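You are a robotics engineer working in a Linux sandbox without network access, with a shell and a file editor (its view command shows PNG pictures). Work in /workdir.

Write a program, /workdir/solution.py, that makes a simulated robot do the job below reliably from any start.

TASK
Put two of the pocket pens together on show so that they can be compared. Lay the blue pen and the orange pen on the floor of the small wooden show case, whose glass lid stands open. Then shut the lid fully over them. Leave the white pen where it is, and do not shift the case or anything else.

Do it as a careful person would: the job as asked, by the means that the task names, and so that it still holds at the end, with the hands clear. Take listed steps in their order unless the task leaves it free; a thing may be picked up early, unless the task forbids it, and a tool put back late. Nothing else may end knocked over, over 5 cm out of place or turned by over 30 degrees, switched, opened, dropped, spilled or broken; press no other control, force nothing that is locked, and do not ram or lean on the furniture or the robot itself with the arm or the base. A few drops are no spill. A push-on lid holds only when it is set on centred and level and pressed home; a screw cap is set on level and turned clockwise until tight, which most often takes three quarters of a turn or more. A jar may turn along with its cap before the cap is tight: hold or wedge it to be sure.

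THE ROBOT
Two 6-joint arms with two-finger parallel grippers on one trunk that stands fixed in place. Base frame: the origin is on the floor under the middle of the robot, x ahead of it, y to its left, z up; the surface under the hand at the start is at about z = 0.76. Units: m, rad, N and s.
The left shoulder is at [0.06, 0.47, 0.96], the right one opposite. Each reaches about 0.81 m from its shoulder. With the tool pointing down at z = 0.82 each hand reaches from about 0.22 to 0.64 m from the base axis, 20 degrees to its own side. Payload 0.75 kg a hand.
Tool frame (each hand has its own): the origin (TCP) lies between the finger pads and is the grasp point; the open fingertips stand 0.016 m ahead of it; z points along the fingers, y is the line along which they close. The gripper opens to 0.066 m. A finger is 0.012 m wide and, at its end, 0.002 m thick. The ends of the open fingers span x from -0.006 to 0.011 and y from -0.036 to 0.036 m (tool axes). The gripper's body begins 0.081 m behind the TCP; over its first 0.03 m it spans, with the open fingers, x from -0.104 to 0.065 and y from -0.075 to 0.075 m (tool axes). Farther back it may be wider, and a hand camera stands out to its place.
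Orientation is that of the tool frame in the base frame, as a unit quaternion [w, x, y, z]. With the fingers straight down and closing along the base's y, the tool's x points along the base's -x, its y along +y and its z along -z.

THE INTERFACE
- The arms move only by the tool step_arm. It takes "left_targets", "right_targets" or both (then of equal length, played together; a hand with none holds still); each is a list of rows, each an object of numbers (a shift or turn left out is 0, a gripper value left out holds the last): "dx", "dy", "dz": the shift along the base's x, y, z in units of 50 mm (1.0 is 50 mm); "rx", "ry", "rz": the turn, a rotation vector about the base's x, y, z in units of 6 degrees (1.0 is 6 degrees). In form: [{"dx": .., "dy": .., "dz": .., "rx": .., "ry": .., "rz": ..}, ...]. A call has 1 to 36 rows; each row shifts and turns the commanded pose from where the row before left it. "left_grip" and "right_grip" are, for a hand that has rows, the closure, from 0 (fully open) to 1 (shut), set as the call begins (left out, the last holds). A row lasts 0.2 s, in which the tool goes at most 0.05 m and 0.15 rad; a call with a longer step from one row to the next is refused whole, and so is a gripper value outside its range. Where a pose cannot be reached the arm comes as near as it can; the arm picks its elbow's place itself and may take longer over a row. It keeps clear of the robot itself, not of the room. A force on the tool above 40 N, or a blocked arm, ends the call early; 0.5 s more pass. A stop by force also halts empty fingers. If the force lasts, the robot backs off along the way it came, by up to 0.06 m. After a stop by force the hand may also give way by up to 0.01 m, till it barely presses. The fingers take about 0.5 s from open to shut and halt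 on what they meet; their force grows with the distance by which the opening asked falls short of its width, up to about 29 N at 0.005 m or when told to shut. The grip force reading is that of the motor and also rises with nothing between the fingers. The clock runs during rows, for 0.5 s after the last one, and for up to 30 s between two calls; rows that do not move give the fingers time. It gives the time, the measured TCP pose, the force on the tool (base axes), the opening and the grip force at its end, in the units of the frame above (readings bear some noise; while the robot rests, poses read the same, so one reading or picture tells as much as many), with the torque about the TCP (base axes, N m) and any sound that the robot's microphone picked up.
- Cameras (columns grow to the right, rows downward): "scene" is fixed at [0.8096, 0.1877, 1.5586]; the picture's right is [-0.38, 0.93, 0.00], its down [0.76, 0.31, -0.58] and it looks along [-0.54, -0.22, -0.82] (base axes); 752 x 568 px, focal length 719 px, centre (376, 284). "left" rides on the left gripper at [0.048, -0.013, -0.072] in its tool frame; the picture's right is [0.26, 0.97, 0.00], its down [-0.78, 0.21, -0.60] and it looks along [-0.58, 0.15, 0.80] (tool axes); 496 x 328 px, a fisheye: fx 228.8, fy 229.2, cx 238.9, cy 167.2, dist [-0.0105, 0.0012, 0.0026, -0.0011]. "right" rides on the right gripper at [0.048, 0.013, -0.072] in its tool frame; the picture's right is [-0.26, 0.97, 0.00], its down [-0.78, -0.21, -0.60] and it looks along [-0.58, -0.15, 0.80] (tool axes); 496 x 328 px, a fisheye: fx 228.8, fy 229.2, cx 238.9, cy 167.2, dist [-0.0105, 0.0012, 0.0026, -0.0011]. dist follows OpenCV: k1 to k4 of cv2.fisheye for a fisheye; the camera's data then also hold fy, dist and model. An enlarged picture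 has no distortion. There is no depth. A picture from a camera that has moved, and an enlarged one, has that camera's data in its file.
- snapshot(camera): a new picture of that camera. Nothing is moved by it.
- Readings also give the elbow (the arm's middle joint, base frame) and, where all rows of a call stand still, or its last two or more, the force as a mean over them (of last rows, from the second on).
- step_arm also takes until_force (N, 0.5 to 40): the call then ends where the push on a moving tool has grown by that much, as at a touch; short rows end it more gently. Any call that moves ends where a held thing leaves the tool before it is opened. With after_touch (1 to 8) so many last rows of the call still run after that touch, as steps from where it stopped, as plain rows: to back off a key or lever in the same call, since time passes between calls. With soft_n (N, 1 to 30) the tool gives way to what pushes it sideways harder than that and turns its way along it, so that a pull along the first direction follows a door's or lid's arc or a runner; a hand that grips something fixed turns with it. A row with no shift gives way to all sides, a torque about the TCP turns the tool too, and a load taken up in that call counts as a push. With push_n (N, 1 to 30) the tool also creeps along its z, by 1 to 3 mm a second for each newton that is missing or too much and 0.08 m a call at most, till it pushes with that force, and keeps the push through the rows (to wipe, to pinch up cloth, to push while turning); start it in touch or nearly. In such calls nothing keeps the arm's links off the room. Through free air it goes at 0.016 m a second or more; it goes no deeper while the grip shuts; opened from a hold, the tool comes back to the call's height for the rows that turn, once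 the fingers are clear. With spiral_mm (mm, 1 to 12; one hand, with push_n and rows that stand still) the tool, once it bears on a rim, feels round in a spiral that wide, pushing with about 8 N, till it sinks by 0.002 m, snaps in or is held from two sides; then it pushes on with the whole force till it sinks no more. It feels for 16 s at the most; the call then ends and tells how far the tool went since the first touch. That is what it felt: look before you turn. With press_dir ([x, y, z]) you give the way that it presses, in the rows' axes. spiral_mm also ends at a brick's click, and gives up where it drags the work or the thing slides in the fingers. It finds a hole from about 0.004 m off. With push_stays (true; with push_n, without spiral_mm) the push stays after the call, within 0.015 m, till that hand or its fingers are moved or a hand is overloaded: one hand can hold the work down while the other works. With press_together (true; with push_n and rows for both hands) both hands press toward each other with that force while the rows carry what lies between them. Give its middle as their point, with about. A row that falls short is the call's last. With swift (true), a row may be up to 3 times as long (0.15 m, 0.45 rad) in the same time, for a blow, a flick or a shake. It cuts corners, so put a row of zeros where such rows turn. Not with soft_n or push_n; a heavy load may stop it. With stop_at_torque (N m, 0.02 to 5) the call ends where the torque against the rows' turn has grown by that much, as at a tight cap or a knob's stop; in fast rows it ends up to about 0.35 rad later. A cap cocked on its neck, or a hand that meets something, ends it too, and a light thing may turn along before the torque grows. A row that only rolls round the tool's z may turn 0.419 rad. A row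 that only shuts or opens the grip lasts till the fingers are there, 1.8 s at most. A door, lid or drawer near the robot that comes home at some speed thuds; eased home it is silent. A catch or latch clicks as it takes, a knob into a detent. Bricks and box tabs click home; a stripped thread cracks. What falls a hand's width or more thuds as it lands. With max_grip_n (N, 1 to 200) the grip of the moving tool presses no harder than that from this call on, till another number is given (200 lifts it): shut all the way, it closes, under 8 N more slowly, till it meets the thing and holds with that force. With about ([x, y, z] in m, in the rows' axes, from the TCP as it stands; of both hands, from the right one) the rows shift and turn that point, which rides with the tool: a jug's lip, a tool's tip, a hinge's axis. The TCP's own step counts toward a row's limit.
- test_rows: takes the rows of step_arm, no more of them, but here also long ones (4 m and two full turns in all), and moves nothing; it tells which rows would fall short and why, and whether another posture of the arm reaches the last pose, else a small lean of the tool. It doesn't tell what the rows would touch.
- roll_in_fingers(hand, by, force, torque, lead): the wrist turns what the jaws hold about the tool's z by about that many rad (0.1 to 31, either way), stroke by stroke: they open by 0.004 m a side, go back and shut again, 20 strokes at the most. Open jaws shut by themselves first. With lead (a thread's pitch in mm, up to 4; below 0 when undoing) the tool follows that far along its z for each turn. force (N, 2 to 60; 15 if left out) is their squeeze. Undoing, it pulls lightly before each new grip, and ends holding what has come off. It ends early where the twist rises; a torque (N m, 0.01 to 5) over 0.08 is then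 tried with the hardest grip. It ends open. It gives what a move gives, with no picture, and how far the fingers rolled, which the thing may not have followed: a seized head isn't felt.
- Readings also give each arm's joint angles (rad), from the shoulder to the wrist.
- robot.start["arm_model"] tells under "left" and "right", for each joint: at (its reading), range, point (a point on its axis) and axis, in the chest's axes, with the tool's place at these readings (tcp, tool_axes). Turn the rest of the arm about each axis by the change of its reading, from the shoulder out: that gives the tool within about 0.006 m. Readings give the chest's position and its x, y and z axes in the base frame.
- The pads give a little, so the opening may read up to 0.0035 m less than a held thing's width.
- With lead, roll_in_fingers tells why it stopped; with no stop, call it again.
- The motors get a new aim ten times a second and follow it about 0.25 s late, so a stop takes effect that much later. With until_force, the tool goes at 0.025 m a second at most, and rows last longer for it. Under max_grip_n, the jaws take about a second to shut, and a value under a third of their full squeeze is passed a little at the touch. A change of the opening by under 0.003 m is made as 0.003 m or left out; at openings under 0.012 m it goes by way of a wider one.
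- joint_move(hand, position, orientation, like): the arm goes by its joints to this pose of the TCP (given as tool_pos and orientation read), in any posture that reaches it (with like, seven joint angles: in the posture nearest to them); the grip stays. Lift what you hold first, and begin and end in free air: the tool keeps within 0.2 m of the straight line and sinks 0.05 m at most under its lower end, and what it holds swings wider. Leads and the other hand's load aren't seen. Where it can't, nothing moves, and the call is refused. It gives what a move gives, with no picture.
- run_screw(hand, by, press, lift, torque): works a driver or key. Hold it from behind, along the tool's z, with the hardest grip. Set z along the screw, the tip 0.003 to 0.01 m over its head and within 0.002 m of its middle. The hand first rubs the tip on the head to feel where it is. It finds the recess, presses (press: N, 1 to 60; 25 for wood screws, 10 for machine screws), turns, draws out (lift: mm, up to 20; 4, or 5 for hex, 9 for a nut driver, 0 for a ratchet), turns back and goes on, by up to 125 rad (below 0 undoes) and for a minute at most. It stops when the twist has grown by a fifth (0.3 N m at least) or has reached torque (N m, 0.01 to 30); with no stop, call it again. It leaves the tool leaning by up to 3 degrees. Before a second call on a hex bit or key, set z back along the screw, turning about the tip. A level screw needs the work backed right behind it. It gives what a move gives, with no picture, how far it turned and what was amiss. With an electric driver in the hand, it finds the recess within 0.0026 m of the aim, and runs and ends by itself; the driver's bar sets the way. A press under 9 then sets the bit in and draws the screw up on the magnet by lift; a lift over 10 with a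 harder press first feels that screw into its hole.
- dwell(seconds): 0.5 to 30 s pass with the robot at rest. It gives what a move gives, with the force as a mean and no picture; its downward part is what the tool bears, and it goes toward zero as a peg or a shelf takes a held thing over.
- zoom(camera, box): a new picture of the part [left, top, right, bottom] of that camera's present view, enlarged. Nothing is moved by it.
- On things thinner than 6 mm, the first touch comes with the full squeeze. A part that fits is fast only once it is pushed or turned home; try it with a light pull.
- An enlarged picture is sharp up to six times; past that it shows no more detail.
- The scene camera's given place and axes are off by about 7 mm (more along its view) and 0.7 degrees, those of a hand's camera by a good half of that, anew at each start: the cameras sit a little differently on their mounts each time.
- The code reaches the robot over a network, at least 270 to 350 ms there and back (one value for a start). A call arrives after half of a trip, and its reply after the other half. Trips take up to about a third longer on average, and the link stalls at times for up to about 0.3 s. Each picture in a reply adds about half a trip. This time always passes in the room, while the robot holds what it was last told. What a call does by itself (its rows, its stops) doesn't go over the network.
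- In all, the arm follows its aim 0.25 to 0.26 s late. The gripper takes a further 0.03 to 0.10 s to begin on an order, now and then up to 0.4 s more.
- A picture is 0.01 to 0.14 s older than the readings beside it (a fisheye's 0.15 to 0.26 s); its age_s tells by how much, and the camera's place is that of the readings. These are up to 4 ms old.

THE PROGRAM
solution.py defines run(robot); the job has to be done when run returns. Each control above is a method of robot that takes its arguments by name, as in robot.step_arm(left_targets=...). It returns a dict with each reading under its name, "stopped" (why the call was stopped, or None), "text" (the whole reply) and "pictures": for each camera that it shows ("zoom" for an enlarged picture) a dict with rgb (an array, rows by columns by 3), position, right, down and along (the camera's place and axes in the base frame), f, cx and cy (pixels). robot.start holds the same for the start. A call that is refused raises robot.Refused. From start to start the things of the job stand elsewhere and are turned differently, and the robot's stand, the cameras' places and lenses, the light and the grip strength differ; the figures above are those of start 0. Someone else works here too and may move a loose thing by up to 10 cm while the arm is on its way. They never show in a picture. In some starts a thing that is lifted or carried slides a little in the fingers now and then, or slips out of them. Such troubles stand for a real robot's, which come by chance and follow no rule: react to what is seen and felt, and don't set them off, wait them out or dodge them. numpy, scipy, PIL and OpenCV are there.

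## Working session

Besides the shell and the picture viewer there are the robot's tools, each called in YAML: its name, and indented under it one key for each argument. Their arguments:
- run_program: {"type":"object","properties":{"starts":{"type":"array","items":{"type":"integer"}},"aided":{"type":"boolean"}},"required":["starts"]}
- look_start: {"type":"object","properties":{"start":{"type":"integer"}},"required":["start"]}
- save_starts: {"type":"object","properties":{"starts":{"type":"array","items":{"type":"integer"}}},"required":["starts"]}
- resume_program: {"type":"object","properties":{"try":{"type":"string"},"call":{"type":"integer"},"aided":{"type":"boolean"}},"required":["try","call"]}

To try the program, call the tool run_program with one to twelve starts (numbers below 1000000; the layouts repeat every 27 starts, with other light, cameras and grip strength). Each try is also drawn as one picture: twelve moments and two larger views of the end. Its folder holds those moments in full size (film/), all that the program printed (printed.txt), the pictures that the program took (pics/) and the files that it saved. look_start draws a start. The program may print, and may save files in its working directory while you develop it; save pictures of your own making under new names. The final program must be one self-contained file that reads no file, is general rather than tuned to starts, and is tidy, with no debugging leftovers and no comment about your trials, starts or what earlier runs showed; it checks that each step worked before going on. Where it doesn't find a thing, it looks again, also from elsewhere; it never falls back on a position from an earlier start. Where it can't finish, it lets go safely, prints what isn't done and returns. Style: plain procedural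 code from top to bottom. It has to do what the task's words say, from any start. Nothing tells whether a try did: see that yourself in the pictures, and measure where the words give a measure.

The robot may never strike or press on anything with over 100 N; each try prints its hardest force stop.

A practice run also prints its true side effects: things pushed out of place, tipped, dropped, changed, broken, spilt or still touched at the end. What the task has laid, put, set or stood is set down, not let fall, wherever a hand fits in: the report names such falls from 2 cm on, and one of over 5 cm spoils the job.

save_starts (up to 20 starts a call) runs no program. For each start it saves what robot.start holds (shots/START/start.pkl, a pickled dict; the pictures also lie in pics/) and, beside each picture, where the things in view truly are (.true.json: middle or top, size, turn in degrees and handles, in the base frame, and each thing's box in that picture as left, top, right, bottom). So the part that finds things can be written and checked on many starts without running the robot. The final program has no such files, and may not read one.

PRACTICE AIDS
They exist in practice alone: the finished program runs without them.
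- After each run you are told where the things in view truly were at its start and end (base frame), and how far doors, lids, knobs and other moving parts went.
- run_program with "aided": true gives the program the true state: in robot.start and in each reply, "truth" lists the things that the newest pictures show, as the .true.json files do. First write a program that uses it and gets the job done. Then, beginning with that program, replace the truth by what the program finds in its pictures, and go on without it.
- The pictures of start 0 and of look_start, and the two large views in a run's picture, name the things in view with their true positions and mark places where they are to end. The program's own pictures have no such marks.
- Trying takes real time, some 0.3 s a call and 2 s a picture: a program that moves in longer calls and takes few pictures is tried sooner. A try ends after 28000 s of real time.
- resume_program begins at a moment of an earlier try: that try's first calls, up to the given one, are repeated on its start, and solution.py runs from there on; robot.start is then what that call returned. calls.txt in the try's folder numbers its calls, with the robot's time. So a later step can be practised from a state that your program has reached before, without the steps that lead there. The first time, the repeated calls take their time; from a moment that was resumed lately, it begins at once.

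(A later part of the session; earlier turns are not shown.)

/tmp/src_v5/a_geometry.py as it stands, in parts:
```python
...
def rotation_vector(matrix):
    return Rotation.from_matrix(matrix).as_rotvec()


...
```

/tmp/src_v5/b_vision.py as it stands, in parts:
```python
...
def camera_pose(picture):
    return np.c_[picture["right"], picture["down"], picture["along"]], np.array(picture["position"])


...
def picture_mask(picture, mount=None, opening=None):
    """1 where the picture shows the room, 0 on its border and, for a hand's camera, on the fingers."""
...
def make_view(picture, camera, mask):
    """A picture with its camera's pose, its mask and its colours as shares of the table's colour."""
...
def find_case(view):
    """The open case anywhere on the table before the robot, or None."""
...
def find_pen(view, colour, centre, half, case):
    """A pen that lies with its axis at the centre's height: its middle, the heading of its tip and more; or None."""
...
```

run_program:
  starts: [155,163,164,165,166,167,168,169,170,171,172,173]

```text
start 155: the program ran to its end; ended at 330 s after 182 calls; force stops 0; side effects: none; picture: runs/031_start155/film.png
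truly, at the start (base frame, m): blue slider pen middle [0.336, 0.194, 0.765], turned 10.0 degrees; show case floor top [0.38, 0.056, 0.766], turned -90.0 degrees; orange slider pen middle [0.43, -0.186, 0.765], turned 110.0 degrees; show case lid middle [0.451, 0.056, 0.843], turned to 100.0 degrees (shut 0.0, open 100.0); orange pen thumb slider middle [0.426, -0.176, 0.772], slid to 0.0 (shut 0.0, open 0.008); blue pen thumb slider middle [0.346, 0.195, 0.772], slid to 0.0 (shut 0.0, open 0.008); show case middle [0.38, 0.056, 0.773], turned -90.0 degrees; white pen thumb slider middle [0.388, 0.296, 0.772], slid to 0.0 (shut 0.0, open 0.008); white slider pen middle [0.378, 0.296, 0.765], turned 0.0 degrees; tare key middle [0.576, 0.316, 0.777], slid to -0.0 (shut 0.0, open 0.002)
truly, at the end (base frame, m): blue slider pen middle [0.362, 0.059, 0.771], turned -90.0 degrees; show case floor top [0.38, 0.056, 0.766], turned -90.0 degrees; orange slider pen middle [0.413, 0.054, 0.772], turned 89.0 degrees; show case lid middle [0.379, 0.056, 0.79], turned to -0.0 degrees (shut 0.0, open 100.0); white pen thumb slider middle [0.388, 0.296, 0.772], slid to 0.0 (shut 0.0, open 0.008); white slider pen middle [0.378, 0.296, 0.765], turned 0.0 degrees; tare key middle [0.576, 0.316, 0.777], slid to -0.0 (shut 0.0, open 0.002); capsule cap middle [0.57, -0.497, 0.802], turned -90.0 degrees; steel carabiner middle [0.569, -0.429, 0.767], turned -82.0 degrees; pill capsule middle [0.57, -0.497, 0.782], turned -90.0 degrees; pocket scale middle [0.622, 0.348, 0.769], turned -93.0 degrees; yellow fob light middle [0.567, -0.539, 0.768], turned -29.0 degrees; blue pen thumb slider middle [0.362, 0.049, 0.778], slid to 0.0 (shut 0.0, open 0.008); felt tray middle [0.615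, -0.482, 0.768], turned -90.0 degrees; show case middle [0.38, 0.056, 0.773], turned -90.0 degrees; brass whistle middle [0.64, -0.549, 0.769], turned -6.0 degrees
truly, parts that move: show case lid turns from 0 (shut) to 100 (open) degrees: 100 at the start, -0 to 100 on the way, -0 at the end; orange pen thumb slider slides from 0 (shut) to 8 (open) mm: 0 at the start, 0 to 0 on the way, 0 at the end; blue pen thumb slider slides from 0 (shut) to 8 (open) mm: 0 at the start, 0 to 0 on the way, 0 at the end; white pen thumb slider slides from 0 (shut) to 8 (open) mm: 0 at the start, 0 to 0 on the way, 0 at the end; tare key slides from 0 (shut) to 2 (open) mm: -0 at the start, -0 to -0 on the way, -0 at the end; gauge zero key slides from 0 (shut) to 2 (open) mm: -0 at the start, -0 to -0 on the way, -0 at the end
Trying again: the left hand can't get at the orange pen
Trying again: the case has been moved
Trying again: the case has been moved
Both pens lie in the case and its lid is shut.

start 163: the program ran to its end; ended at 179 s after 97 calls; force stops 0; side effects: none; picture: runs/031_start163/film.png
truly, at the start (base frame, m): blue slider pen middle [0.353, 0.219, 0.765], turned 60.0 degrees; show case floor top [0.33, 0.061, 0.766], turned -90.0 degrees; orange slider pen middle [0.37, -0.157, 0.765], turned 27.0 degrees; show case lid middle [0.401, 0.061, 0.843], turned to 100.0 degrees (shut 0.0, open 100.0); orange pen thumb slider middle [0.379, -0.152, 0.772], slid to 0.0 (shut 0.0, open 0.008); show case middle [0.33, 0.061, 0.773], turned -90.0 degrees; carabiner gate middle [0.506, -0.18, 0.767], turned to -0.0 degrees (shut 0.0, open 32.0); steel carabiner middle [0.519, -0.179, 0.767], turned -82.0 degrees; capsule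 cap middle [0.52, -0.247, 0.802], turned -90.0 degrees; pill capsule middle [0.52, -0.247, 0.782], turned -90.0 degrees; blue pen thumb slider middle [0.358, 0.228, 0.772], slid to 0.0 (shut 0.0, open 0.008); white pen thumb slider middle [0.338, 0.301, 0.772], slid to 0.0 (shut 0.0, open 0.008); white slider pen middle [0.328, 0.301, 0.765], turned 0.0 degrees; felt tray middle [0.565, -0.232, 0.768], turned -90.0 degrees; yellow fob light middle [0.517, -0.289, 0.768], turned -29.0 degrees; fob light button middle [0.526, -0.294, 0.773], slid to -0.0 (shut 0.0, open 0.002)
truly, at the end (base frame, m): blue slider pen middle [0.312, 0.067, 0.771], turned 90.0 degrees; show case floor top [0.33, 0.061, 0.766], turned -90.0 degrees; orange slider pen middle [0.363, 0.059, 0.771], turned 89.0 degrees; show case lid middle [0.329, 0.061, 0.79], turned to -0.0 degrees (shut 0.0, open 100.0); white pen thumb slider middle [0.338, 0.301, 0.772], slid to 0.0 (shut 0.0, open 0.008); white slider pen middle [0.328, 0.301, 0.765], turned 0.0 degrees; capsule cap middle [0.52, -0.247, 0.802], turned -90.0 degrees; fob light button middle [0.526, -0.294, 0.773], slid to -0.0 (shut 0.0, open 0.002); pill capsule middle [0.52, -0.247, 0.782], turned -90.0 degrees; yellow fob light middle [0.517, -0.289, 0.768], turned -29.0 degrees; carabiner gate middle [0.506, -0.18, 0.767], turned to -0.0 degrees (shut 0.0, open 32.0); test pad middle [0.562, -0.418, 0.764], turned -93.0 degrees; steel carabiner middle [0.519, -0.179, 0.767], turned -82.0 degrees; felt tray middle [0.565, -0.232, 0.768], turned -90.0 degrees; brass whistle middle [0.59, -0.299, 0.769], turned -6.0 degrees; blue pen thumb slider middle [0.312, 0.077, 0.778], slid to 0.0 (shut 0.0, open 0.008)
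truly, parts that move: show case lid turns from 0 (shut) to 100 (open) degrees: 100 at the start, -0 to 100 on the way, -0 at the end; orange pen thumb slider slides from 0 (shut) to 8 (open) mm: 0 at the start, 0 to 0 on the way, 0 at the end; carabiner gate turns from 0 (shut) to 32 (open) degrees: -0 at the start, -0 to -0 on the way, -0 at the end; blue pen thumb slider slides from 0 (shut) to 8 (open) mm: 0 at the start, 0 to 0 on the way, 0 at the end; white pen thumb slider slides from 0 (shut) to 8 (open) mm: 0 at the start, 0 to 0 on the way, 0 at the end; fob light button slides from 0 (shut) to 2 (open) mm: -0 at the start, -0 to -0 on the way, -0 at the end
Both pens lie in the case and its lid is shut.

start 164: the program ran to its end; ended at 157 s after 86 calls; force stops 0; side effects: none; picture: runs/031_start164/film.png
truly, at the start (base frame, m): blue slider pen middle [0.338, 0.166, 0.765], turned 24.0 degrees; show case floor top [0.38, 0.026, 0.766], turned -90.0 degrees; orange slider pen middle [0.482, -0.179, 0.765], turned -54.0 degrees; show case lid middle [0.451, 0.026, 0.843], turned to 100.0 degrees (shut 0.0, open 100.0); orange pen thumb slider middle [0.488, -0.188, 0.772], slid to 0.0 (shut 0.0, open 0.008); blue pen thumb slider middle [0.348, 0.17, 0.772], slid to 0.0 (shut 0.0, open 0.008); show case middle [0.38, 0.026, 0.773], turned -90.0 degrees; white pen thumb slider middle [0.388, 0.266, 0.772], slid to 0.0 (shut 0.0, open 0.008); white slider pen middle [0.378, 0.266, 0.765], turned 0.0 degrees; tare key middle [0.576, 0.216, 0.777], slid to -0.0 (shut 0.0, open 0.002)
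truly, at the end (base frame, m): blue slider pen middle [0.361, 0.033, 0.771], turned 91.0 degrees; show case floor top [0.381, 0.026, 0.766], turned -90.0 degrees; orange slider pen middle [0.404, 0.028, 0.771], turned -91.0 degrees; show case lid middle [0.38, 0.026, 0.79], turned to -0.0 degrees (shut 0.0, open 100.0); white slider pen middle [0.378, 0.266, 0.765], turned 0.0 degrees; scale power key middle [0.58, 0.284, 0.777], slid to -0.0 (shut 0.0, open 0.002); tare key middle [0.576, 0.216, 0.777], slid to -0.0 (shut 0.0, open 0.002); digital caliper middle [0.582, 0.491, 0.763], turned -88.0 degrees; steel carabiner middle [0.569, -0.529, 0.767], turned -82.0 degrees; capsule cap middle [0.57, -0.597, 0.802], turned -90.0 degrees; blue pen thumb slider middle [0.361, 0.044, 0.778], slid to 0.0 (shut 0.0, open 0.008); check weight middle [0.645, 0.34, 0.772], turned -90.0 degrees; caliper slider middle [0.589, 0.565, 0.767], slid to -0.0 (shut 0.0, open 0.15); pocket scale middle [0.622, 0.248, 0.769], turned -93.0 degrees; pill capsule middle [0.57, -0.597, 0.782], turned -90.0 degrees; steel setting block middle [0.658, 0.415, 0.765], turned -78.0 degrees
truly, parts that move: show case lid turns from 0 (shut) to 100 (open) degrees: 100 at the start, -0 to 100 on the way, -0 at the end; orange pen thumb slider slides from 0 (shut) to 8 (open) mm: 0 at the start, 0 to 0 on the way, 0 at the end; blue pen thumb slider slides from 0 (shut) to 8 (open) mm: 0 at the start, 0 to 0 on the way, 0 at the end; white pen thumb slider slides from 0 (shut) to 8 (open) mm: 0 at the start, 0 to 0 on the way, 0 at the end; tare key slides from 0 (shut) to 2 (open) mm: -0 at the start, -0 to -0 on the way, -0 at the end; scale power key slides from 0 (shut) to 2 (open) mm: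 -0 at the start, -0 to -0 on the way, -0 at the end; caliper slider slides from 0 (shut) to 150 (open) mm: -0 at the start, -0 to -0 on the way, -0 at the end; lifting lever turns from 0 (shut) to 38 (open) degrees: -0 at the start, -0 to -0 on the way, -0 at the end
Both pens lie in the case and its lid is shut.

start 165: the program ran to its end; ended at 164 s after 91 calls; force stops 0; side effects: none; picture: runs/031_start165/film.png
truly, at the start (base frame, m): blue slider pen middle [0.531, 0.163, 0.765], turned -6.0 degrees; show case floor top [0.478, 0.0, 0.766], turned -90.0 degrees; orange slider pen middle [0.44, -0.211, 0.765], turned -93.0 degrees; show case lid middle [0.549, 0.0, 0.843], turned to 100.0 degrees (shut 0.0, open 100.0); orange pen thumb slider middle [0.439, -0.221, 0.772], slid to 0.0 (shut 0.0, open 0.008); show case middle [0.478, 0.0, 0.773], turned -90.0 degrees; white slider pen middle [0.476, 0.24, 0.765], turned 0.0 degrees; blue pen thumb slider middle [0.541, 0.162, 0.772], slid to 0.0 (shut 0.0, open 0.008)
truly, at the end (base frame, m): blue slider pen middle [0.456, 0.002, 0.771], turned -90.0 degrees; show case floor top [0.478, 0.0, 0.766], turned -90.0 degrees; orange slider pen middle [0.5, -0.001, 0.771], turned -89.0 degrees; show case lid middle [0.477, 0.0, 0.79], turned to -0.0 degrees (shut 0.0, open 100.0); white slider pen middle [0.476, 0.24, 0.765], turned 0.0 degrees; capsule cap middle [0.72, -0.447, 0.802], turned -90.0 degrees
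truly, parts that move: show case lid turns from 0 (shut) to 100 (open) degrees: 100 at the start, -0 to 100 on the way, -0 at the end; orange pen thumb slider slides from 0 (shut) to 8 (open) mm: 0 at the start, 0 to 0 on the way, 0 at the end; blue pen thumb slider slides from 0 (shut) to 8 (open) mm: 0 at the start, 0 to 0 on the way, 0 at the end; tare key slides from 0 (shut) to 2 (open) mm: -0 at the start, -0 to -0 on the way, -0 at the end; scale power key slides from 0 (shut) to 2 (open) mm: -0 at the start, -0 to -0 on the way, -0 at the end; white pen thumb slider slides from 0 (shut) to 8 (open) mm: 0 at the start, 0 to 0 on the way, 0 at the end
Both pens lie in the case and its lid is shut.

start 166: the program ran to its end; ended at 165 s after 94 calls; force stops 0; side effects: none; picture: runs/031_start166/film.png
truly, at the start (base frame, m): blue slider pen middle [0.396, 0.118, 0.765], turned 153.0 degrees; show case floor top [0.43, -0.033, 0.766], turned -90.0 degrees; orange slider pen middle [0.341, -0.115, 0.765], turned -77.0 degrees; show case lid middle [0.501, -0.033, 0.843], turned to 100.0 degrees (shut 0.0, open 100.0); blue pen thumb slider middle [0.387, 0.123, 0.772], slid to 0.0 (shut 0.0, open 0.008); white pen thumb slider middle [0.438, 0.207, 0.772], slid to 0.0 (shut 0.0, open 0.008); white slider pen middle [0.428, 0.207, 0.765], turned 0.0 degrees; show case middle [0.43, -0.033, 0.773], turned -90.0 degrees; orange pen thumb slider middle [0.343, -0.125, 0.772], slid to 0.0 (shut 0.0, open 0.008); pocket scale middle [0.672, 0.198, 0.769], turned -93.0 degrees
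truly, at the end (base frame, m): blue slider pen middle [0.408, -0.032, 0.771], turned 90.0 degrees; show case floor top [0.429, -0.033, 0.766], turned -90.0 degrees; orange slider pen middle [0.449, -0.031, 0.771], turned -90.0 degrees; show case lid middle [0.429, -0.033, 0.79], turned to -0.0 degrees (shut 0.0, open 100.0); white pen thumb slider middle [0.438, 0.207, 0.772], slid to 0.0 (shut 0.0, open 0.008); white slider pen middle [0.428, 0.207, 0.765], turned 0.0 degrees; orange pen thumb slider middle [0.449, -0.042, 0.778], slid to 0.0 (shut 0.0, open 0.008); blue pen thumb slider middle [0.408, -0.021, 0.778], slid to 0.0 (shut 0.0, open 0.008); show case middle [0.429, -0.033, 0.773], turned -90.0 degrees
truly, parts that move: show case lid turns from 0 (shut) to 100 (open) degrees: 100 at the start, -0 to 100 on the way, -0 at the end; blue pen thumb slider slides from 0 (shut) to 8 (open) mm: 0 at the start, 0 to 0 on the way, 0 at the end; white pen thumb slider slides from 0 (shut) to 8 (open) mm: 0 at the start, 0 to 0 on the way, 0 at the end; orange pen thumb slider slides from 0 (shut) to 8 (open) mm: 0 at the start, 0 to 0 on the way, 0 at the end; caliper slider slides from 0 (shut) to 150 (open) mm: -0 at the start, -0 to -0 on the way, -0 at the end; lifting lever turns from 0 (shut) to 38 (open) degrees: -0 at the start, -0 to -0 on the way, -0 at the end; gauge zero key slides from 0 (shut) to 2 (open) mm: -0 at the start, -0 to -0 on the way, -0 at the end; gauge power key slides from 0 (shut) to 2 (open) mm: -0 at the start, -0 to -0 on the way, -0 at the end
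Both pens lie in the case and its lid is shut.

start 167: the program ran to its end; ended at 180 s after 94 calls; force stops 0; side effects: none; picture: runs/031_start167/film.png
truly, at the start (base frame, m): blue slider pen middle [0.48, 0.142, 0.765], turned -114.0 degrees; show case floor top [0.38, -0.051, 0.766], turned -90.0 degrees; orange slider pen middle [0.345, -0.189, 0.765], turned -34.0 degrees; show case lid middle [0.451, -0.051, 0.843], turned to 100.0 degrees (shut 0.0, open 100.0); orange pen thumb slider middle [0.354, -0.195, 0.772], slid to 0.0 (shut 0.0, open 0.008); white pen thumb slider middle [0.388, 0.189, 0.772], slid to 0.0 (shut 0.0, open 0.008); show case middle [0.38, -0.051, 0.773], turned -90.0 degrees; white slider pen middle [0.378, 0.189, 0.765], turned 0.0 degrees; blue pen thumb slider middle [0.476, 0.132, 0.772], slid to 0.0 (shut 0.0, open 0.008); carabiner gate middle [0.556, -0.38, 0.767], turned to -0.0 degrees (shut 0.0, open 32.0); steel carabiner middle [0.569, -0.379, 0.767], turned -82.0 degrees
truly, at the end (base frame, m): blue slider pen middle [0.361, -0.049, 0.771], turned -90.0 degrees; show case floor top [0.38, -0.051, 0.766], turned -90.0 degrees; orange slider pen middle [0.406, -0.054, 0.771], turned -90.0 degrees; show case lid middle [0.379, -0.051, 0.79], turned to -0.0 degrees (shut 0.0, open 100.0); white pen thumb slider middle [0.388, 0.189, 0.772], slid to 0.0 (shut 0.0, open 0.008); white slider pen middle [0.378, 0.189, 0.765], turned 0.0 degrees; capsule cap middle [0.57, -0.447, 0.802], turned -90.0 degrees; carabiner gate middle [0.556, -0.38, 0.767], turned to -0.0 degrees (shut 0.0, open 32.0); pill capsule middle [0.57, -0.447, 0.782], turned -90.0 degrees; steel carabiner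 middle [0.569, -0.379, 0.767], turned -82.0 degrees; yellow fob light middle [0.567, -0.489, 0.768], turned -29.0 degrees; blue pen thumb slider middle [0.361, -0.059, 0.778], slid to 0.0 (shut 0.0, open 0.008); orange pen thumb slider middle [0.406, -0.065, 0.778], slid to 0.0 (shut 0.0, open 0.008); felt tray middle [0.615, -0.432, 0.768], turned -90.0 degrees; show case middle [0.38, -0.051, 0.773], turned -90.0 degrees; brass whistle middle [0.64, -0.5, 0.769], turned -6.0 degrees
truly, parts that move: show case lid turns from 0 (shut) to 100 (open) degrees: 100 at the start, -0 to 100 on the way, -0 at the end; orange pen thumb slider slides from 0 (shut) to 8 (open) mm: 0 at the start, 0 to 0 on the way, 0 at the end; white pen thumb slider slides from 0 (shut) to 8 (open) mm: 0 at the start, 0 to 0 on the way, 0 at the end; blue pen thumb slider slides from 0 (shut) to 8 (open) mm: 0 at the start, 0 to 0 on the way, 0 at the end; carabiner gate turns from 0 (shut) to 32 (open) degrees: -0 at the start, -0 to -0 on the way, -0 at the end; tare key slides from 0 (shut) to 2 (open) mm: -0 at the start, -0 to -0 on the way, -0 at the end
Both pens lie in the case and its lid is shut.

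start 168: the program ran to its end; ended at 170 s after 91 calls; force stops 0; side effects: none; picture: runs/031_start168/film.png
truly, at the start (base frame, m): blue slider pen middle [0.39, 0.194, 0.765], turned -11.0 degrees; show case floor top [0.38, -0.009, 0.766], turned -90.0 degrees; orange slider pen middle [0.372, -0.2, 0.765], turned 65.0 degrees; show case lid middle [0.451, -0.009, 0.843], turned to 100.0 degrees (shut 0.0, open 100.0); blue pen thumb slider middle [0.4, 0.192, 0.772], slid to 0.0 (shut 0.0, open 0.008); white pen thumb slider middle [0.388, 0.231, 0.772], slid to 0.0 (shut 0.0, open 0.008); white slider pen middle [0.378, 0.231, 0.765], turned 0.0 degrees; show case middle [0.38, -0.009, 0.773], turned -90.0 degrees; orange pen thumb slider middle [0.376, -0.191, 0.772], slid to 0.0 (shut 0.0, open 0.008); pocket scale middle [0.622, 0.348, 0.769], turned -93.0 degrees
truly, at the end (base frame, m): blue slider pen middle [0.36, -0.005, 0.771], turned -90.0 degrees; show case floor top [0.38, -0.009, 0.766], turned -90.0 degrees; orange slider pen middle [0.401, -0.009, 0.771], turned 89.0 degrees; show case lid middle [0.379, -0.009, 0.79], turned to -0.0 degrees (shut 0.0, open 100.0); white pen thumb slider middle [0.388, 0.231, 0.772], slid to 0.0 (shut 0.0, open 0.008); white slider pen middle [0.378, 0.231, 0.765], turned 0.0 degrees; capsule cap middle [0.57, -0.497, 0.802], turned -90.0 degrees; steel carabiner middle [0.569, -0.429, 0.767], turned -82.0 degrees; pill capsule middle [0.57, -0.497, 0.782], turned -90.0 degrees; yellow fob light middle [0.567, -0.539, 0.768], turned -29.0 degrees; pocket scale middle [0.622, 0.348, 0.769], turned -93.0 degrees; felt tray middle [0.615, -0.482, 0.768], turned -90.0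 degrees; blue pen thumb slider middle [0.36, -0.015, 0.778], slid to 0.0 (shut 0.0, open 0.008); brass whistle middle [0.64, -0.55, 0.769], turned -6.0 degrees; show case middle [0.38, -0.009, 0.773], turned -90.0 degrees; orange pen thumb slider middle [0.401, 0.001, 0.778], slid to 0.0 (shut 0.0, open 0.008)
truly, parts that move: show case lid turns from 0 (shut) to 100 (open) degrees: 100 at the start, -0 to 100 on the way, -0 at the end; blue pen thumb slider slides from 0 (shut) to 8 (open) mm: 0 at the start, 0 to 0 on the way, 0 at the end; white pen thumb slider slides from 0 (shut) to 8 (open) mm: 0 at the start, 0 to 0 on the way, 0 at the end; orange pen thumb slider slides from 0 (shut) to 8 (open) mm: 0 at the start, 0 to 0 on the way, 0 at the end; tare key slides from 0 (shut) to 2 (open) mm: -0 at the start, -0 to -0 on the way, -0 at the end; lifting lever turns from 0 (shut) to 38 (open) degrees: -0 at the start, -0 to -0 on the way, -0 at the end; gauge zero key slides from 0 (shut) to 2 (open) mm: -0 at the start, -0 to -0 on the way, -0 at the end; gauge plunger slides from 0 (shut) to 30 (open) mm: -0 at the start, -0 to -0 on the way, -0 at the end
Both pens lie in the case and its lid is shut.

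start 169: the program ran to its end; ended at 347 s after 193 calls; force stops 0; side effects: none; picture: runs/031_start169/film.png
truly, at the start (base frame, m): blue slider pen middle [0.485, 0.169, 0.765], turned 156.0 degrees; show case floor top [0.48, -0.024, 0.766], turned -90.0 degrees; orange slider pen middle [0.512, -0.212, 0.765], turned 120.0 degrees; show case lid middle [0.551, -0.024, 0.843], turned to 100.0 degrees (shut 0.0, open 100.0); blue pen thumb slider middle [0.475, 0.173, 0.772], slid to 0.0 (shut 0.0, open 0.008); white slider pen middle [0.478, 0.216, 0.765], turned 0.0 degrees; show case middle [0.48, -0.024, 0.773], turned -90.0 degrees; white pen thumb slider middle [0.488, 0.216, 0.772], slid to 0.0 (shut 0.0, open 0.008); orange pen thumb slider middle [0.507, -0.203, 0.772], slid to 0.0 (shut 0.0, open 0.008)
truly, at the end (base frame, m): blue slider pen middle [0.468, -0.031, 0.771], turned 92.0 degrees; show case floor top [0.48, -0.024, 0.766], turned -90.0 degrees; orange slider pen middle [0.495, -0.019, 0.771], turned 91.0 degrees; show case lid middle [0.479, -0.024, 0.79], turned to -0.0 degrees (shut 0.0, open 100.0); white slider pen middle [0.478, 0.216, 0.765], turned 0.0 degrees; white pen thumb slider middle [0.488, 0.216, 0.772], slid to 0.0 (shut 0.0, open 0.008); scale power key middle [0.68, 0.284, 0.777], slid to -0.0 (shut 0.0, open 0.002); steel carabiner middle [0.669, -0.529, 0.767], turned -82.0 degrees; blue pen thumb slider middle [0.467, -0.02, 0.778], slid to 0.0 (shut 0.0, open 0.008); capsule cap middle [0.67, -0.597, 0.802], turned -90.0 degrees
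truly, parts that move: show case lid turns from 0 (shut) to 100 (open) degrees: 100 at the start, -0 to 100 on the way, -0 at the end; blue pen thumb slider slides from 0 (shut) to 8 (open) mm: 0 at the start, 0 to 0.1 on the way, 0 at the end; white pen thumb slider slides from 0 (shut) to 8 (open) mm: 0 at the start, 0 to 0 on the way, 0 at the end; orange pen thumb slider slides from 0 (shut) to 8 (open) mm: 0 at the start, 0 to 0 on the way, 0 at the end; scale power key slides from 0 (shut) to 2 (open) mm: -0 at the start, -0 to -0 on the way, -0 at the end; tare key slides from 0 (shut) to 2 (open) mm: -0 at the start, -0 to -0 on the way, -0 at the end; lifting lever turns from 0 (shut) to 38 (open) degrees: -0 at the start, -0 to -0 on the way, -0 at the end; caliper slider slides from 0 (shut) to 150 (open) mm: -0 at the start, -0 to -0 on the way, -0 at the end
Trying again: the case has been moved
Trying again: the blue pen has shifted in the fingers
Both pens lie in the case and its lid is shut.

start 170: the program ran to its end; ended at 167 s after 95 calls; force stops 0; side effects: none; picture: runs/031_start170/film.png
truly, at the start (base frame, m): blue slider pen middle [0.272, 0.156, 0.765], turned 32.0 degrees; show case floor top [0.33, -0.03, 0.766], turned -90.0 degrees; orange slider pen middle [0.386, -0.181, 0.765], turned 27.0 degrees; show case lid middle [0.401, -0.03, 0.843], turned to 100.0 degrees (shut 0.0, open 100.0); orange pen thumb slider middle [0.395, -0.176, 0.772], slid to 0.0 (shut 0.0, open 0.008); show case middle [0.33, -0.03, 0.773], turned -90.0 degrees; blue pen thumb slider middle [0.281, 0.161, 0.772], slid to 0.0 (shut 0.0, open 0.008); white pen thumb slider middle [0.338, 0.21, 0.772], slid to 0.0 (shut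 0.0, open 0.008); white slider pen middle [0.328, 0.21, 0.765], turned 0.0 degrees; striped linen tea towel middle [0.691, -0.2, 0.761], its own corners [[0.481, 0.105, 0.761], [0.484, -0.495, 0.761], [0.906, -0.499, 0.761], [0.904, 0.101, 0.762]], 100% lying open; tare key middle [0.526, 0.166, 0.777], slid to -0.0 (shut 0.0, open 0.002); scale power key middle [0.53, 0.234, 0.777], slid to -0.0 (shut 0.0, open 0.002); pocket scale middle [0.572, 0.198, 0.769], turned -93.0 degrees
truly, at the end (base frame, m): blue slider pen middle [0.313, -0.03, 0.771], turned 90.0 degrees; show case floor top [0.329, -0.03, 0.766], turned -90.0 degrees; orange slider pen middle [0.358, -0.027, 0.771], turned 91.0 degrees; show case lid middle [0.328, -0.03, 0.79], turned to -0.0 degrees (shut 0.0, open 100.0); white pen thumb slider middle [0.338, 0.21, 0.772], slid to 0.0 (shut 0.0, open 0.008); white slider pen middle [0.328, 0.21, 0.765], turned 0.0 degrees; scale power key middle [0.53, 0.234, 0.777], slid to -0.0 (shut 0.0, open 0.002); digital caliper middle [0.532, 0.441, 0.763], turned -88.0 degrees; tare key middle [0.526, 0.166, 0.777], slid to -0.0 (shut 0.0, open 0.002); caliper slider middle [0.539, 0.515, 0.767], slid to -0.0 (shut 0.0, open 0.15); check weight middle [0.595, 0.29, 0.772], turned -90.0 degrees; steel carabiner middle [0.519, -0.579, 0.767], turned -82.0 degrees; steel setting block middle [0.608, 0.365, 0.765], turned -78.0 degrees; pocket scale middle [0.572, 0.198, 0.769], turned -93.0 degrees; capsule cap middle [0.52, -0.647, 0.802], turned -90.0 degrees; brass token middle [0.622, 0.445, 0.762], turned -90.0 degrees
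truly, parts that move: show case lid turns from 0 (shut) to 100 (open) degrees: 100 at the start, -0 to 100 on the way, -0 at the end; orange pen thumb slider slides from 0 (shut) to 8 (open) mm: 0 at the start, 0 to 0 on the way, 0 at the end; blue pen thumb slider slides from 0 (shut) to 8 (open) mm: 0 at the start, 0 to 0 on the way, 0 at the end; white pen thumb slider slides from 0 (shut) to 8 (open) mm: 0 at the start, 0 to 0 on the way, 0 at the end; tare key slides from 0 (shut) to 2 (open) mm: -0 at the start, -0 to -0 on the way, -0 at the end; scale power key slides from 0 (shut) to 2 (open) mm: -0 at the start, -0 to -0 on the way, -0 at the end; carabiner gate turns from 0 (shut) to 32 (open) degrees: -0 at the start, -0 to -0 on the way, -0 at the end; caliper slider slides from 0 (shut) to 150 (open) mm: -0 at the start, -0 to -0 on the way, -0 at the end
Both pens lie in the case and its lid is shut.

start 171: the program ran to its end; ended at 182 s after 96 calls; force stops 0; side effects: none; picture: runs/031_start171/film.png
truly, at the start (base frame, m): blue slider pen middle [0.36, 0.206, 0.765], turned -68.0 degrees; show case floor top [0.38, 0.066, 0.766], turned -90.0 degrees; orange slider pen middle [0.353, -0.148, 0.765], turned 49.0 degrees; show case lid middle [0.451, 0.066, 0.843], turned to 100.0 degrees (shut 0.0, open 100.0); orange pen thumb slider middle [0.359, -0.14, 0.772], slid to 0.0 (shut 0.0, open 0.008); blue pen thumb slider middle [0.364, 0.196, 0.772], slid to 0.0 (shut 0.0, open 0.008); show case middle [0.38, 0.066, 0.773], turned -90.0 degrees; white pen thumb slider middle [0.388, 0.306, 0.772], slid to 0.0 (shut 0.0, open 0.008); white slider pen middle [0.378, 0.306, 0.765], turned 0.0 degrees; steel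 carabiner middle [0.569, -0.229, 0.767], turned -82.0 degrees; capsule cap middle [0.57, -0.297, 0.802], turned -90.0 degrees; pill capsule middle [0.57, -0.297, 0.782], turned -90.0 degrees; yellow fob light middle [0.567, -0.339, 0.768], turned -29.0 degrees; felt tray middle [0.615, -0.282, 0.768], turned -90.0 degrees
truly, at the end (base frame, m): blue slider pen middle [0.355, 0.073, 0.771], turned -90.0 degrees; show case floor top [0.38, 0.066, 0.766], turned -90.0 degrees; orange slider pen middle [0.395, 0.065, 0.771], turned 91.0 degrees; show case lid middle [0.38, 0.066, 0.79], turned to -0.0 degrees (shut 0.0, open 100.0); white pen thumb slider middle [0.388, 0.306, 0.772], slid to 0.0 (shut 0.0, open 0.008); white slider pen middle [0.378, 0.306, 0.765], turned 0.0 degrees; capsule cap middle [0.57, -0.297, 0.802], turned -90.0 degrees; pill capsule middle [0.57, -0.297, 0.782], turned -90.0 degrees; yellow fob light middle [0.567, -0.339, 0.768], turned -29.0 degrees; steel carabiner middle [0.569, -0.229, 0.767], turned -82.0 degrees; test pad middle [0.612, -0.468, 0.764], turned -93.0 degrees; orange pen thumb slider middle [0.395, 0.075, 0.778], slid to 0.0 (shut 0.0, open 0.008); felt tray middle [0.615, -0.282, 0.768], turned -90.0 degrees; blue pen thumb slider middle [0.355, 0.063, 0.778], slid to 0.0 (shut 0.0, open 0.008); brass whistle middle [0.64, -0.349, 0.769], turned -6.0 degrees; show case middle [0.38, 0.066, 0.773], turned -90.0 degrees
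truly, parts that move: show case lid turns from 0 (shut) to 100 (open) degrees: 100 at the start, -0 to 100 on the way, -0 at the end; orange pen thumb slider slides from 0 (shut) to 8 (open) mm: 0 at the start, 0 to 0 on the way, 0 at the end; blue pen thumb slider slides from 0 (shut) to 8 (open) mm: 0 at the start, 0 to 0 on the way, 0 at the end; white pen thumb slider slides from 0 (shut) to 8 (open) mm: 0 at the start, 0 to 0 on the way, 0 at the end; fob light button slides from 0 (shut) to 2 (open) mm: -0 at the start, -0 to -0 on the way, -0 at the end
Both pens lie in the case and its lid is shut.

start 172: the program ran to its end; ended at 205 s after 112 calls; force stops 0; side effects: none; picture: runs/031_start172/film.png
truly, at the start (base frame, m): blue slider pen middle [0.313, 0.161, 0.765], turned -10.0 degrees; show case floor top [0.38, 0.024, 0.766], turned -90.0 degrees; orange slider pen middle [0.473, -0.147, 0.765], turned -57.0 degrees; show case lid middle [0.451, 0.024, 0.843], turned to 100.0 degrees (shut 0.0, open 100.0); blue pen thumb slider middle [0.323, 0.16, 0.772], slid to 0.0 (shut 0.0, open 0.008); white pen thumb slider middle [0.388, 0.264, 0.772], slid to 0.0 (shut 0.0, open 0.008); white slider pen middle [0.378, 0.264, 0.765], turned 0.0 degrees; show case middle [0.38, 0.024, 0.773], turned -90.0 degrees; tare key middle [0.576, 0.216, 0.777], slid to -0.0 (shut 0.0, open 0.002); scale power key middle [0.58, 0.284, 0.777], slid to -0.0 (shut 0.0, open 0.002); pocket scale middle [0.622, 0.248, 0.769], turned -93.0 degrees; orange pen thumb slider middle [0.479, -0.156, 0.772], slid to 0.0 (shut 0.0, open 0.008); check weight middle [0.645, 0.34, 0.772], turned -90.0 degrees; steel setting block middle [0.658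, 0.415, 0.765], turned -78.0 degrees
truly, at the end (base frame, m): blue slider pen middle [0.363, 0.029, 0.771], turned -91.0 degrees; show case floor top [0.38, 0.024, 0.766], turned -90.0 degrees; orange slider pen middle [0.414, 0.029, 0.772], turned -90.0 degrees; show case lid middle [0.379, 0.024, 0.79], turned to -0.0 degrees (shut 0.0, open 100.0); white pen thumb slider middle [0.388, 0.264, 0.772], slid to 0.0 (shut 0.0, open 0.008); white slider pen middle [0.378, 0.264, 0.765], turned 0.0 degrees; scale power key middle [0.58, 0.284, 0.777], slid to -0.0 (shut 0.0, open 0.002); tare key middle [0.576, 0.216, 0.777], slid to -0.0 (shut 0.0, open 0.002); steel carabiner middle [0.569, -0.529, 0.767], turned -82.0 degrees; capsule cap middle [0.57, -0.597, 0.802], turned -90.0 degrees; digital caliper middle [0.582, 0.491, 0.763], turned -88.0 degrees; pill capsule middle [0.57, -0.597, 0.782], turned -90.0 degrees; pocket scale middle [0.622, 0.248, 0.769], turned -93.0 degrees; check weight middle [0.645, 0.34, 0.772], turned -90.0 degrees; blue pen thumb slider middle [0.363, 0.019, 0.778], slid to 0.0 (shut 0.0, open 0.008); caliper slider middle [0.589, 0.565, 0.767], slid to -0.0 (shut 0.0, open 0.15)
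truly, parts that move: show case lid turns from 0 (shut) to 100 (open) degrees: 100 at the start, -0 to 100 on the way, -0 at the end; blue pen thumb slider slides from 0 (shut) to 8 (open) mm: 0 at the start, 0 to 0 on the way, 0 at the end; white pen thumb slider slides from 0 (shut) to 8 (open) mm: 0 at the start, 0 to 0 on the way, 0 at the end; tare key slides from 0 (shut) to 2 (open) mm: -0 at the start, -0 to -0 on the way, -0 at the end; scale power key slides from 0 (shut) to 2 (open) mm: -0 at the start, -0 to -0 on the way, -0 at the end; orange pen thumb slider slides from 0 (shut) to 8 (open) mm: 0 at the start, 0 to 0.1 on the way, 0 at the end; caliper slider slides from 0 (shut) to 150 (open) mm: -0 at the start, -0 to -0 on the way, -0 at the end; gauge power key slides from 0 (shut) to 2 (open) mm: -0 at the start, -0 to -0 on the way, -0 at the end
Trying again: the right arm was stopped: stopped in row 6 (right hand): the held thing left the tool; the commanded pose is now the measured one
Both pens lie in the case and its lid is shut.

start 173: the program ran to its end; ended at 180 s after 101 calls; force stops 0; side effects: none; picture: runs/031_start173/film.png
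truly, at the start (base frame, m): blue slider pen middle [0.483, 0.212, 0.765], turned 79.0 degrees; show case floor top [0.43, 0.066, 0.766], turned -90.0 degrees; orange slider pen middle [0.406, -0.14, 0.765], turned -101.0 degrees; show case lid middle [0.501, 0.066, 0.843], turned to 100.0 degrees (shut 0.0, open 100.0); orange pen thumb slider middle [0.404, -0.15, 0.772], slid to 0.0 (shut 0.0, open 0.008); show case middle [0.43, 0.066, 0.773], turned -90.0 degrees; white pen thumb slider middle [0.438, 0.306, 0.772], slid to 0.0 (shut 0.0, open 0.008); white slider pen middle [0.428, 0.306, 0.765], turned 0.0 degrees
truly, at the end (base frame, m): blue slider pen middle [0.415, 0.068, 0.771], turned 92.0 degrees; show case floor top [0.43, 0.066, 0.766], turned -90.0 degrees; orange slider pen middle [0.452, 0.064, 0.771], turned -89.0 degrees; show case lid middle [0.429, 0.066, 0.79], turned to -0.0 degrees (shut 0.0, open 100.0); white slider pen middle [0.428, 0.306, 0.765], turned 0.0 degrees; capsule cap middle [0.62, -0.447, 0.802], turned -90.0 degrees; blue pen thumb slider middle [0.415, 0.078, 0.778], slid to 0.0 (shut 0.0, open 0.008); tare key middle [0.626, 0.366, 0.777], slid to -0.0 (shut 0.0, open 0.002); pill capsule middle [0.62, -0.447, 0.782], turned -90.0 degrees; steel carabiner middle [0.619, -0.379, 0.767], turned -82.0 degrees; scale power key middle [0.63, 0.434, 0.777], slid to -0.0 (shut 0.0, open 0.002); show case middle [0.43, 0.066, 0.773], turned -90.0 degrees; orange pen thumb slider middle [0.453, 0.054, 0.778], slid to 0.0 (shut 0.0, open 0.008); yellow fob light middle [0.617, -0.489, 0.768], turned -29.0 degrees; pocket scale middle [0.672, 0.398, 0.769], turned -93.0 degrees; felt tray middle [0.665, -0.432, 0.768],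 turned -90.0 degrees
truly, parts that move: show case lid turns from 0 (shut) to 100 (open) degrees: 100 at the start, -0 to 100 on the way, -0 at the end; orange pen thumb slider slides from 0 (shut) to 8 (open) mm: 0 at the start, 0 to 0 on the way, 0 at the end; white pen thumb slider slides from 0 (shut) to 8 (open) mm: 0 at the start, 0 to 0 on the way, 0 at the end; tare key slides from 0 (shut) to 2 (open) mm: -0 at the start, -0 to -0 on the way, -0 at the end; scale power key slides from 0 (shut) to 2 (open) mm: -0 at the start, -0 to -0 on the way, -0 at the end; blue pen thumb slider slides from 0 (shut) to 8 (open) mm: 0 at the start, 0 to 0 on the way, 0 at the end
Trying again: the case has been moved
Both pens lie in the case and its lid is shut.
```

View /workdir/runs/031_start155/film.png

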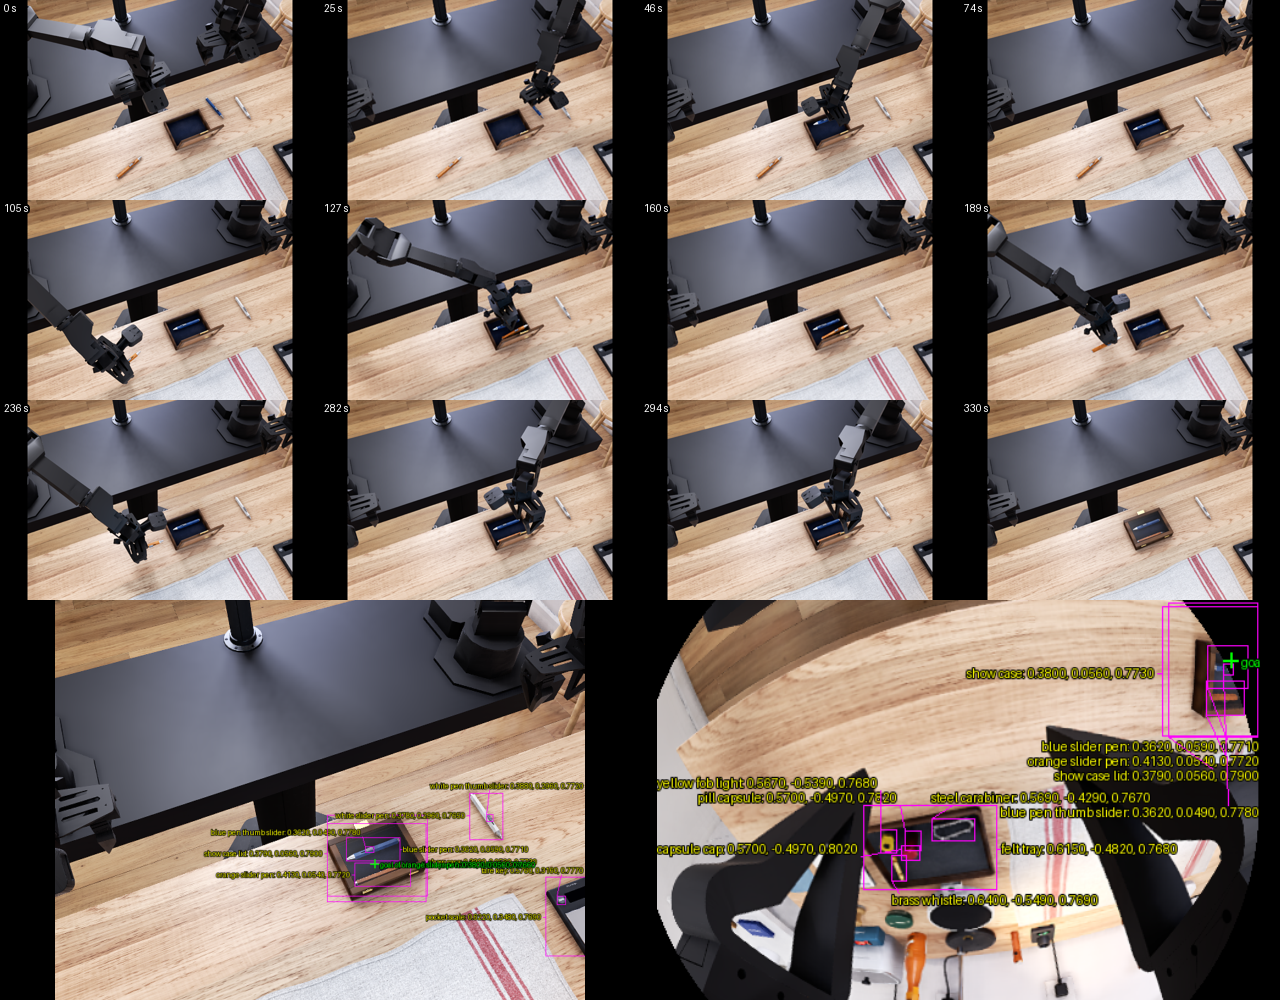

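View /workdir/runs/031_start169/film.png

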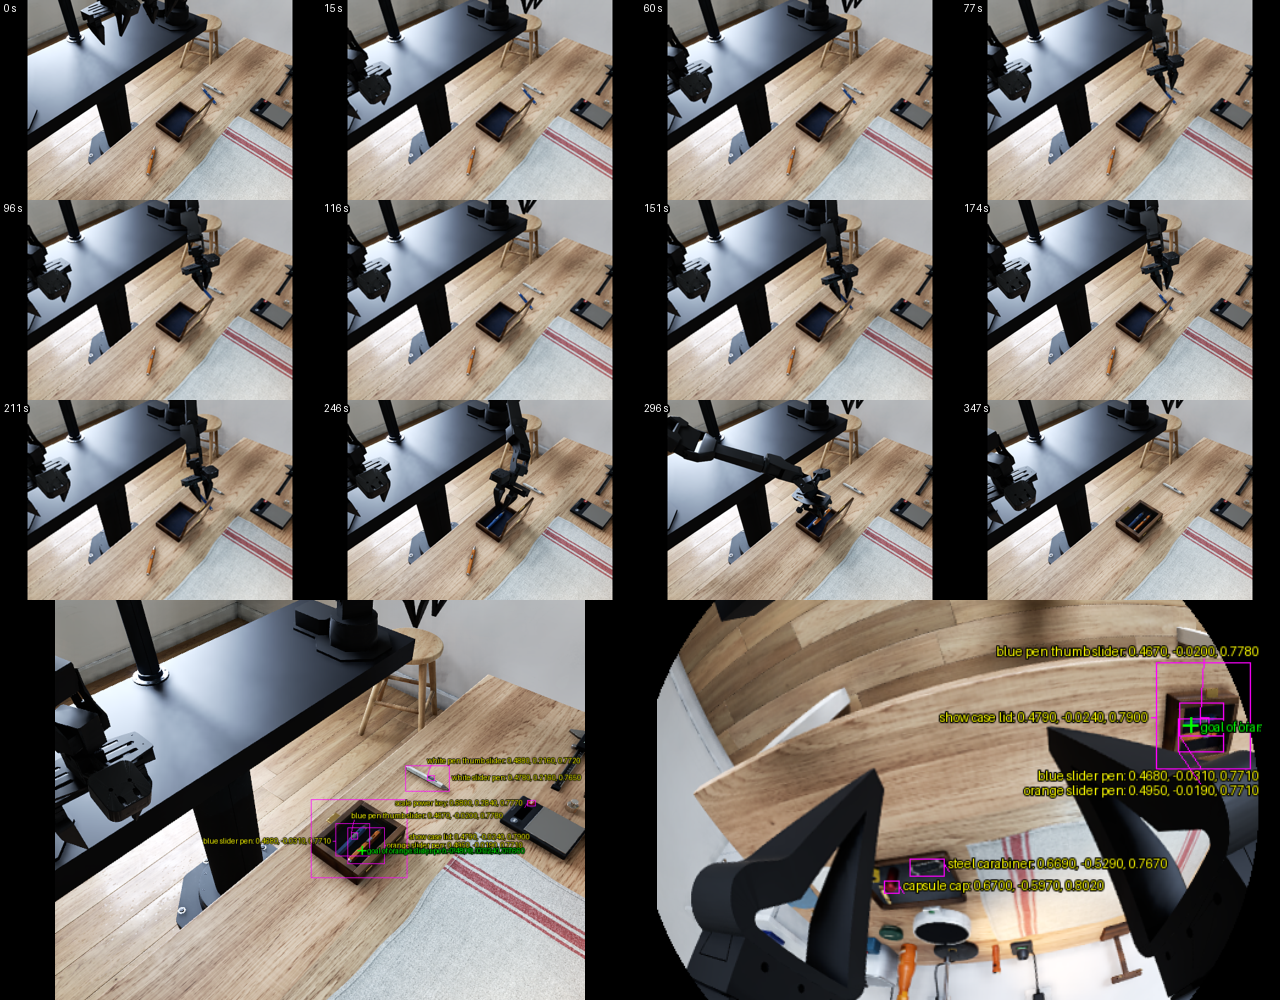

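```bash
cd /workdir && cat > dev/t69.py <<'E'
import os; os.environ['OMP_NUM_THREADS']=os.environ['OPENBLAS_NUM_THREADS']='1'
import sys,pickle,numpy as np,glob,cv2,json
sys.path.insert(0,'dev'); import clean as S
def load(f):
    p=json.load(open(f[:-4]+'.json')); p['rgb']=cv2.imread(f)[...,::-1].copy(); return p
for d in sys.argv[1:]:
    print(d)
    for f in sorted(glob.glob(f'runs/{d}/pics/*_scene.png')):
        p=load(f); v=S.make_view(p,S.camera_pose(p),S.picture_mask(p)); c=S.find_case(v)
        pen=c and S.find_pen(v,'orange',np.array([0.42,0,0.7655]),(0.21,0.42),c)
        print('  ',f[-13:],c and ((c['origin'][:2]*1000).round(1),round(S.rotation_vector(c['axes'])[2]/S.DEG,1)),pen and ((pen['centre'][:2]*1000).round(),round(float(pen['likeness']),2)))
E
python3 dev/t69.py 031_start155 031_start169 031_start173
```

```text
031_start155
   000_scene.png (array([372. ,  59.3]), np.float64(0.1)) (array([ 426., -185.]), 0.39)
   001_scene.png (array([372. ,  59.3]), np.float64(0.1)) (array([ 426., -185.]), 0.39)
   004_scene.png (array([372. ,  59.3]), np.float64(0.1)) (array([ 426., -185.]), 0.38)
   024_scene.png (array([372. ,  59.3]), np.float64(0.1)) (array([ 426., -185.]), 0.38)
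   030_scene.png (array([371.5,  59.8]), np.float64(-0.1)) (array([ 426., -185.]), 0.37)
   042_scene.png (array([371.8,  59.2]), np.float64(0.1)) (array([ 426., -185.]), 0.37)
   049_scene.png (array([371.8,  59.4]), np.float64(0.1)) (array([ 427., -185.]), 0.38)
   074_scene.png (array([371.8,  59.3]), np.float64(0.2)) (array([ 395., -156.]), -0.49)
   079_scene.png (array([372. ,  59.2]), np.float64(-0.0)) (array([383.,  78.]), -0.03)
   091_scene.png (array([372. ,  59.2]), np.float64(0.0)) (array([391.,  79.]), 0.42)
   097_scene.png (array([371.9,  59.4]), np.float64(0.1)) (array([391.,  80.]), 0.29)
   103_scene.png (array([371.7,  59.5]), np.float64(0.2)) (array([391.,  80.]), 0.34)
   106_scene.png (array([371.8,  59.5]), np.float64(0.1)) (array([391.,  80.]), 0.28)
   136_scene.png (array([371.8,  59.4]), np.float64(0.1)) (array([ 398., -106.]), 0.44)
   137_scene.png (array([371.8,  59.4]), np.float64(0.1)) (array([ 398., -106.]), 0.44)
   157_scene.png (array([371.7,  59.4]), np.float64(0.2)) (array([379., -72.]), -0.42)
   161_scene.png (array([372.1,  59.4]), np.float64(0.1)) (array([384.,  69.]), -0.21)
   174_scene.png (array([372. ,  59.4]), np.float64(0.1)) (array([403.,  75.]), -0.04)
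   179_scene.png (array([371.7,  59.5]), np.float64(0.2)) None
   185_scene.png (array([357. ,  59.4]), np.float64(-2.6)) (array([426.,  86.]), -0.3)
   186_scene.png (array([357. ,  59.4]), np.float64(-2.6)) (array([426.,  86.]), -0.33)
   192_scene.png (array([371.8,  59.4]), np.float64(0.2)) None
   193_scene.png (array([371.7,  59.4]), np.float64(0.2)) None
   199_scene.png None None
031_start169
   000_scene.png (array([461.5, -14.4]), np.float64(-0.8)) (array([ 499., -203.]), 0.4)
   001_scene.png None None
   005_scene.png None None
   030_scene.png None None
   053_scene.png (array([462.1, -14.5]), np.float64(1.1)) (array([ 498., -202.]), 0.4)
   070_scene.png (array([462. , -14.3]), np.float64(0.4)) (array([ 498., -202.]), 0.41)
   074_scene.png (array([461.6, -14.4]), np.float64(0.2)) (array([ 499., -203.]), 0.41)
   077_scene.png (array([461.9, -14.3]), np.float64(0.2)) (array([ 499., -203.]), 0.41)
   099_scene.png None None
   115_scene.png (array([461.8, -14.3]), np.float64(0.4)) (array([ 499., -203.]), 0.41)
   118_scene.png (array([462.1, -14.4]), np.float64(0.9)) (array([ 499., -203.]), 0.4)
   121_scene.png (array([461.5, -14.4]), np.float64(0.1)) (array([ 499., -203.]), 0.41)
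   142_scene.png None None
   147_scene.png (array([464.3, -14. ]), np.float64(-0.6)) (array([ 499., -202.]), 0.42)
   162_scene.png (array([461.8, -14.3]), np.float64(0.1)) (array([ 498., -202.]), 0.41)
   167_scene.png (array([461.8, -14.3]), np.float64(0.2)) (array([ 499., -203.]), 0.4)
   186_scene.png (array([462.1, -14.5]), np.float64(1.0)) (array([ 490., -203.]), -0.47)
   191_scene.png None None
   202_scene.png (array([462.3, -14.5]), np.float64(0.4)) (array([476.,  -5.]), 0.47)
   208_scene.png None None
031_start173
   000_scene.png (array([421.4,  72.9]), np.float64(-0.3)) (array([ 400., -133.]), 0.43)
   001_scene.png (array([421.4,  72.6]), np.float64(-0.0)) (array([ 400., -133.]), 0.42)
   004_scene.png (array([421.4,  72.7]), np.float64(-0.2)) (array([ 400., -132.]), 0.42)
   029_scene.png (array([421.2,  72.5]), np.float64(0.2)) (array([ 400., -132.]), 0.42)
   033_scene.png (array([420.6,  72.9]), np.float64(-0.1)) (array([ 400., -133.]), 0.41)
   048_scene.png (array([421.2,  72.6]), np.float64(-0.2)) (array([ 400., -133.]), 0.41)
   054_scene.png (array([421.3,  72.4]), np.float64(0.1)) (array([ 401., -132.]), 0.42)
   076_scene.png (array([421.2,  72.3]), np.float64(0.1)) (array([386., -75.]), -0.3)
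   081_scene.png (array([422.1,  72.4]), np.float64(-0.2)) (array([426.,  93.]), -0.11)
   092_scene.png (array([421.1,  72.4]), np.float64(0.1)) (array([442.,  75.]), 0.27)
   098_scene.png (array([421.3,  72.3]), np.float64(0.1)) (array([442.,  75.]), 0.23)
   103_scene.png (array([407.7,  73. ]), np.float64(0.0)) None
   104_scene.png (array([407.8,  72.9]), np.float64(0.1)) None
   110_scene.png (array([407.6,  73. ]), np.float64(-0.0)) None
```

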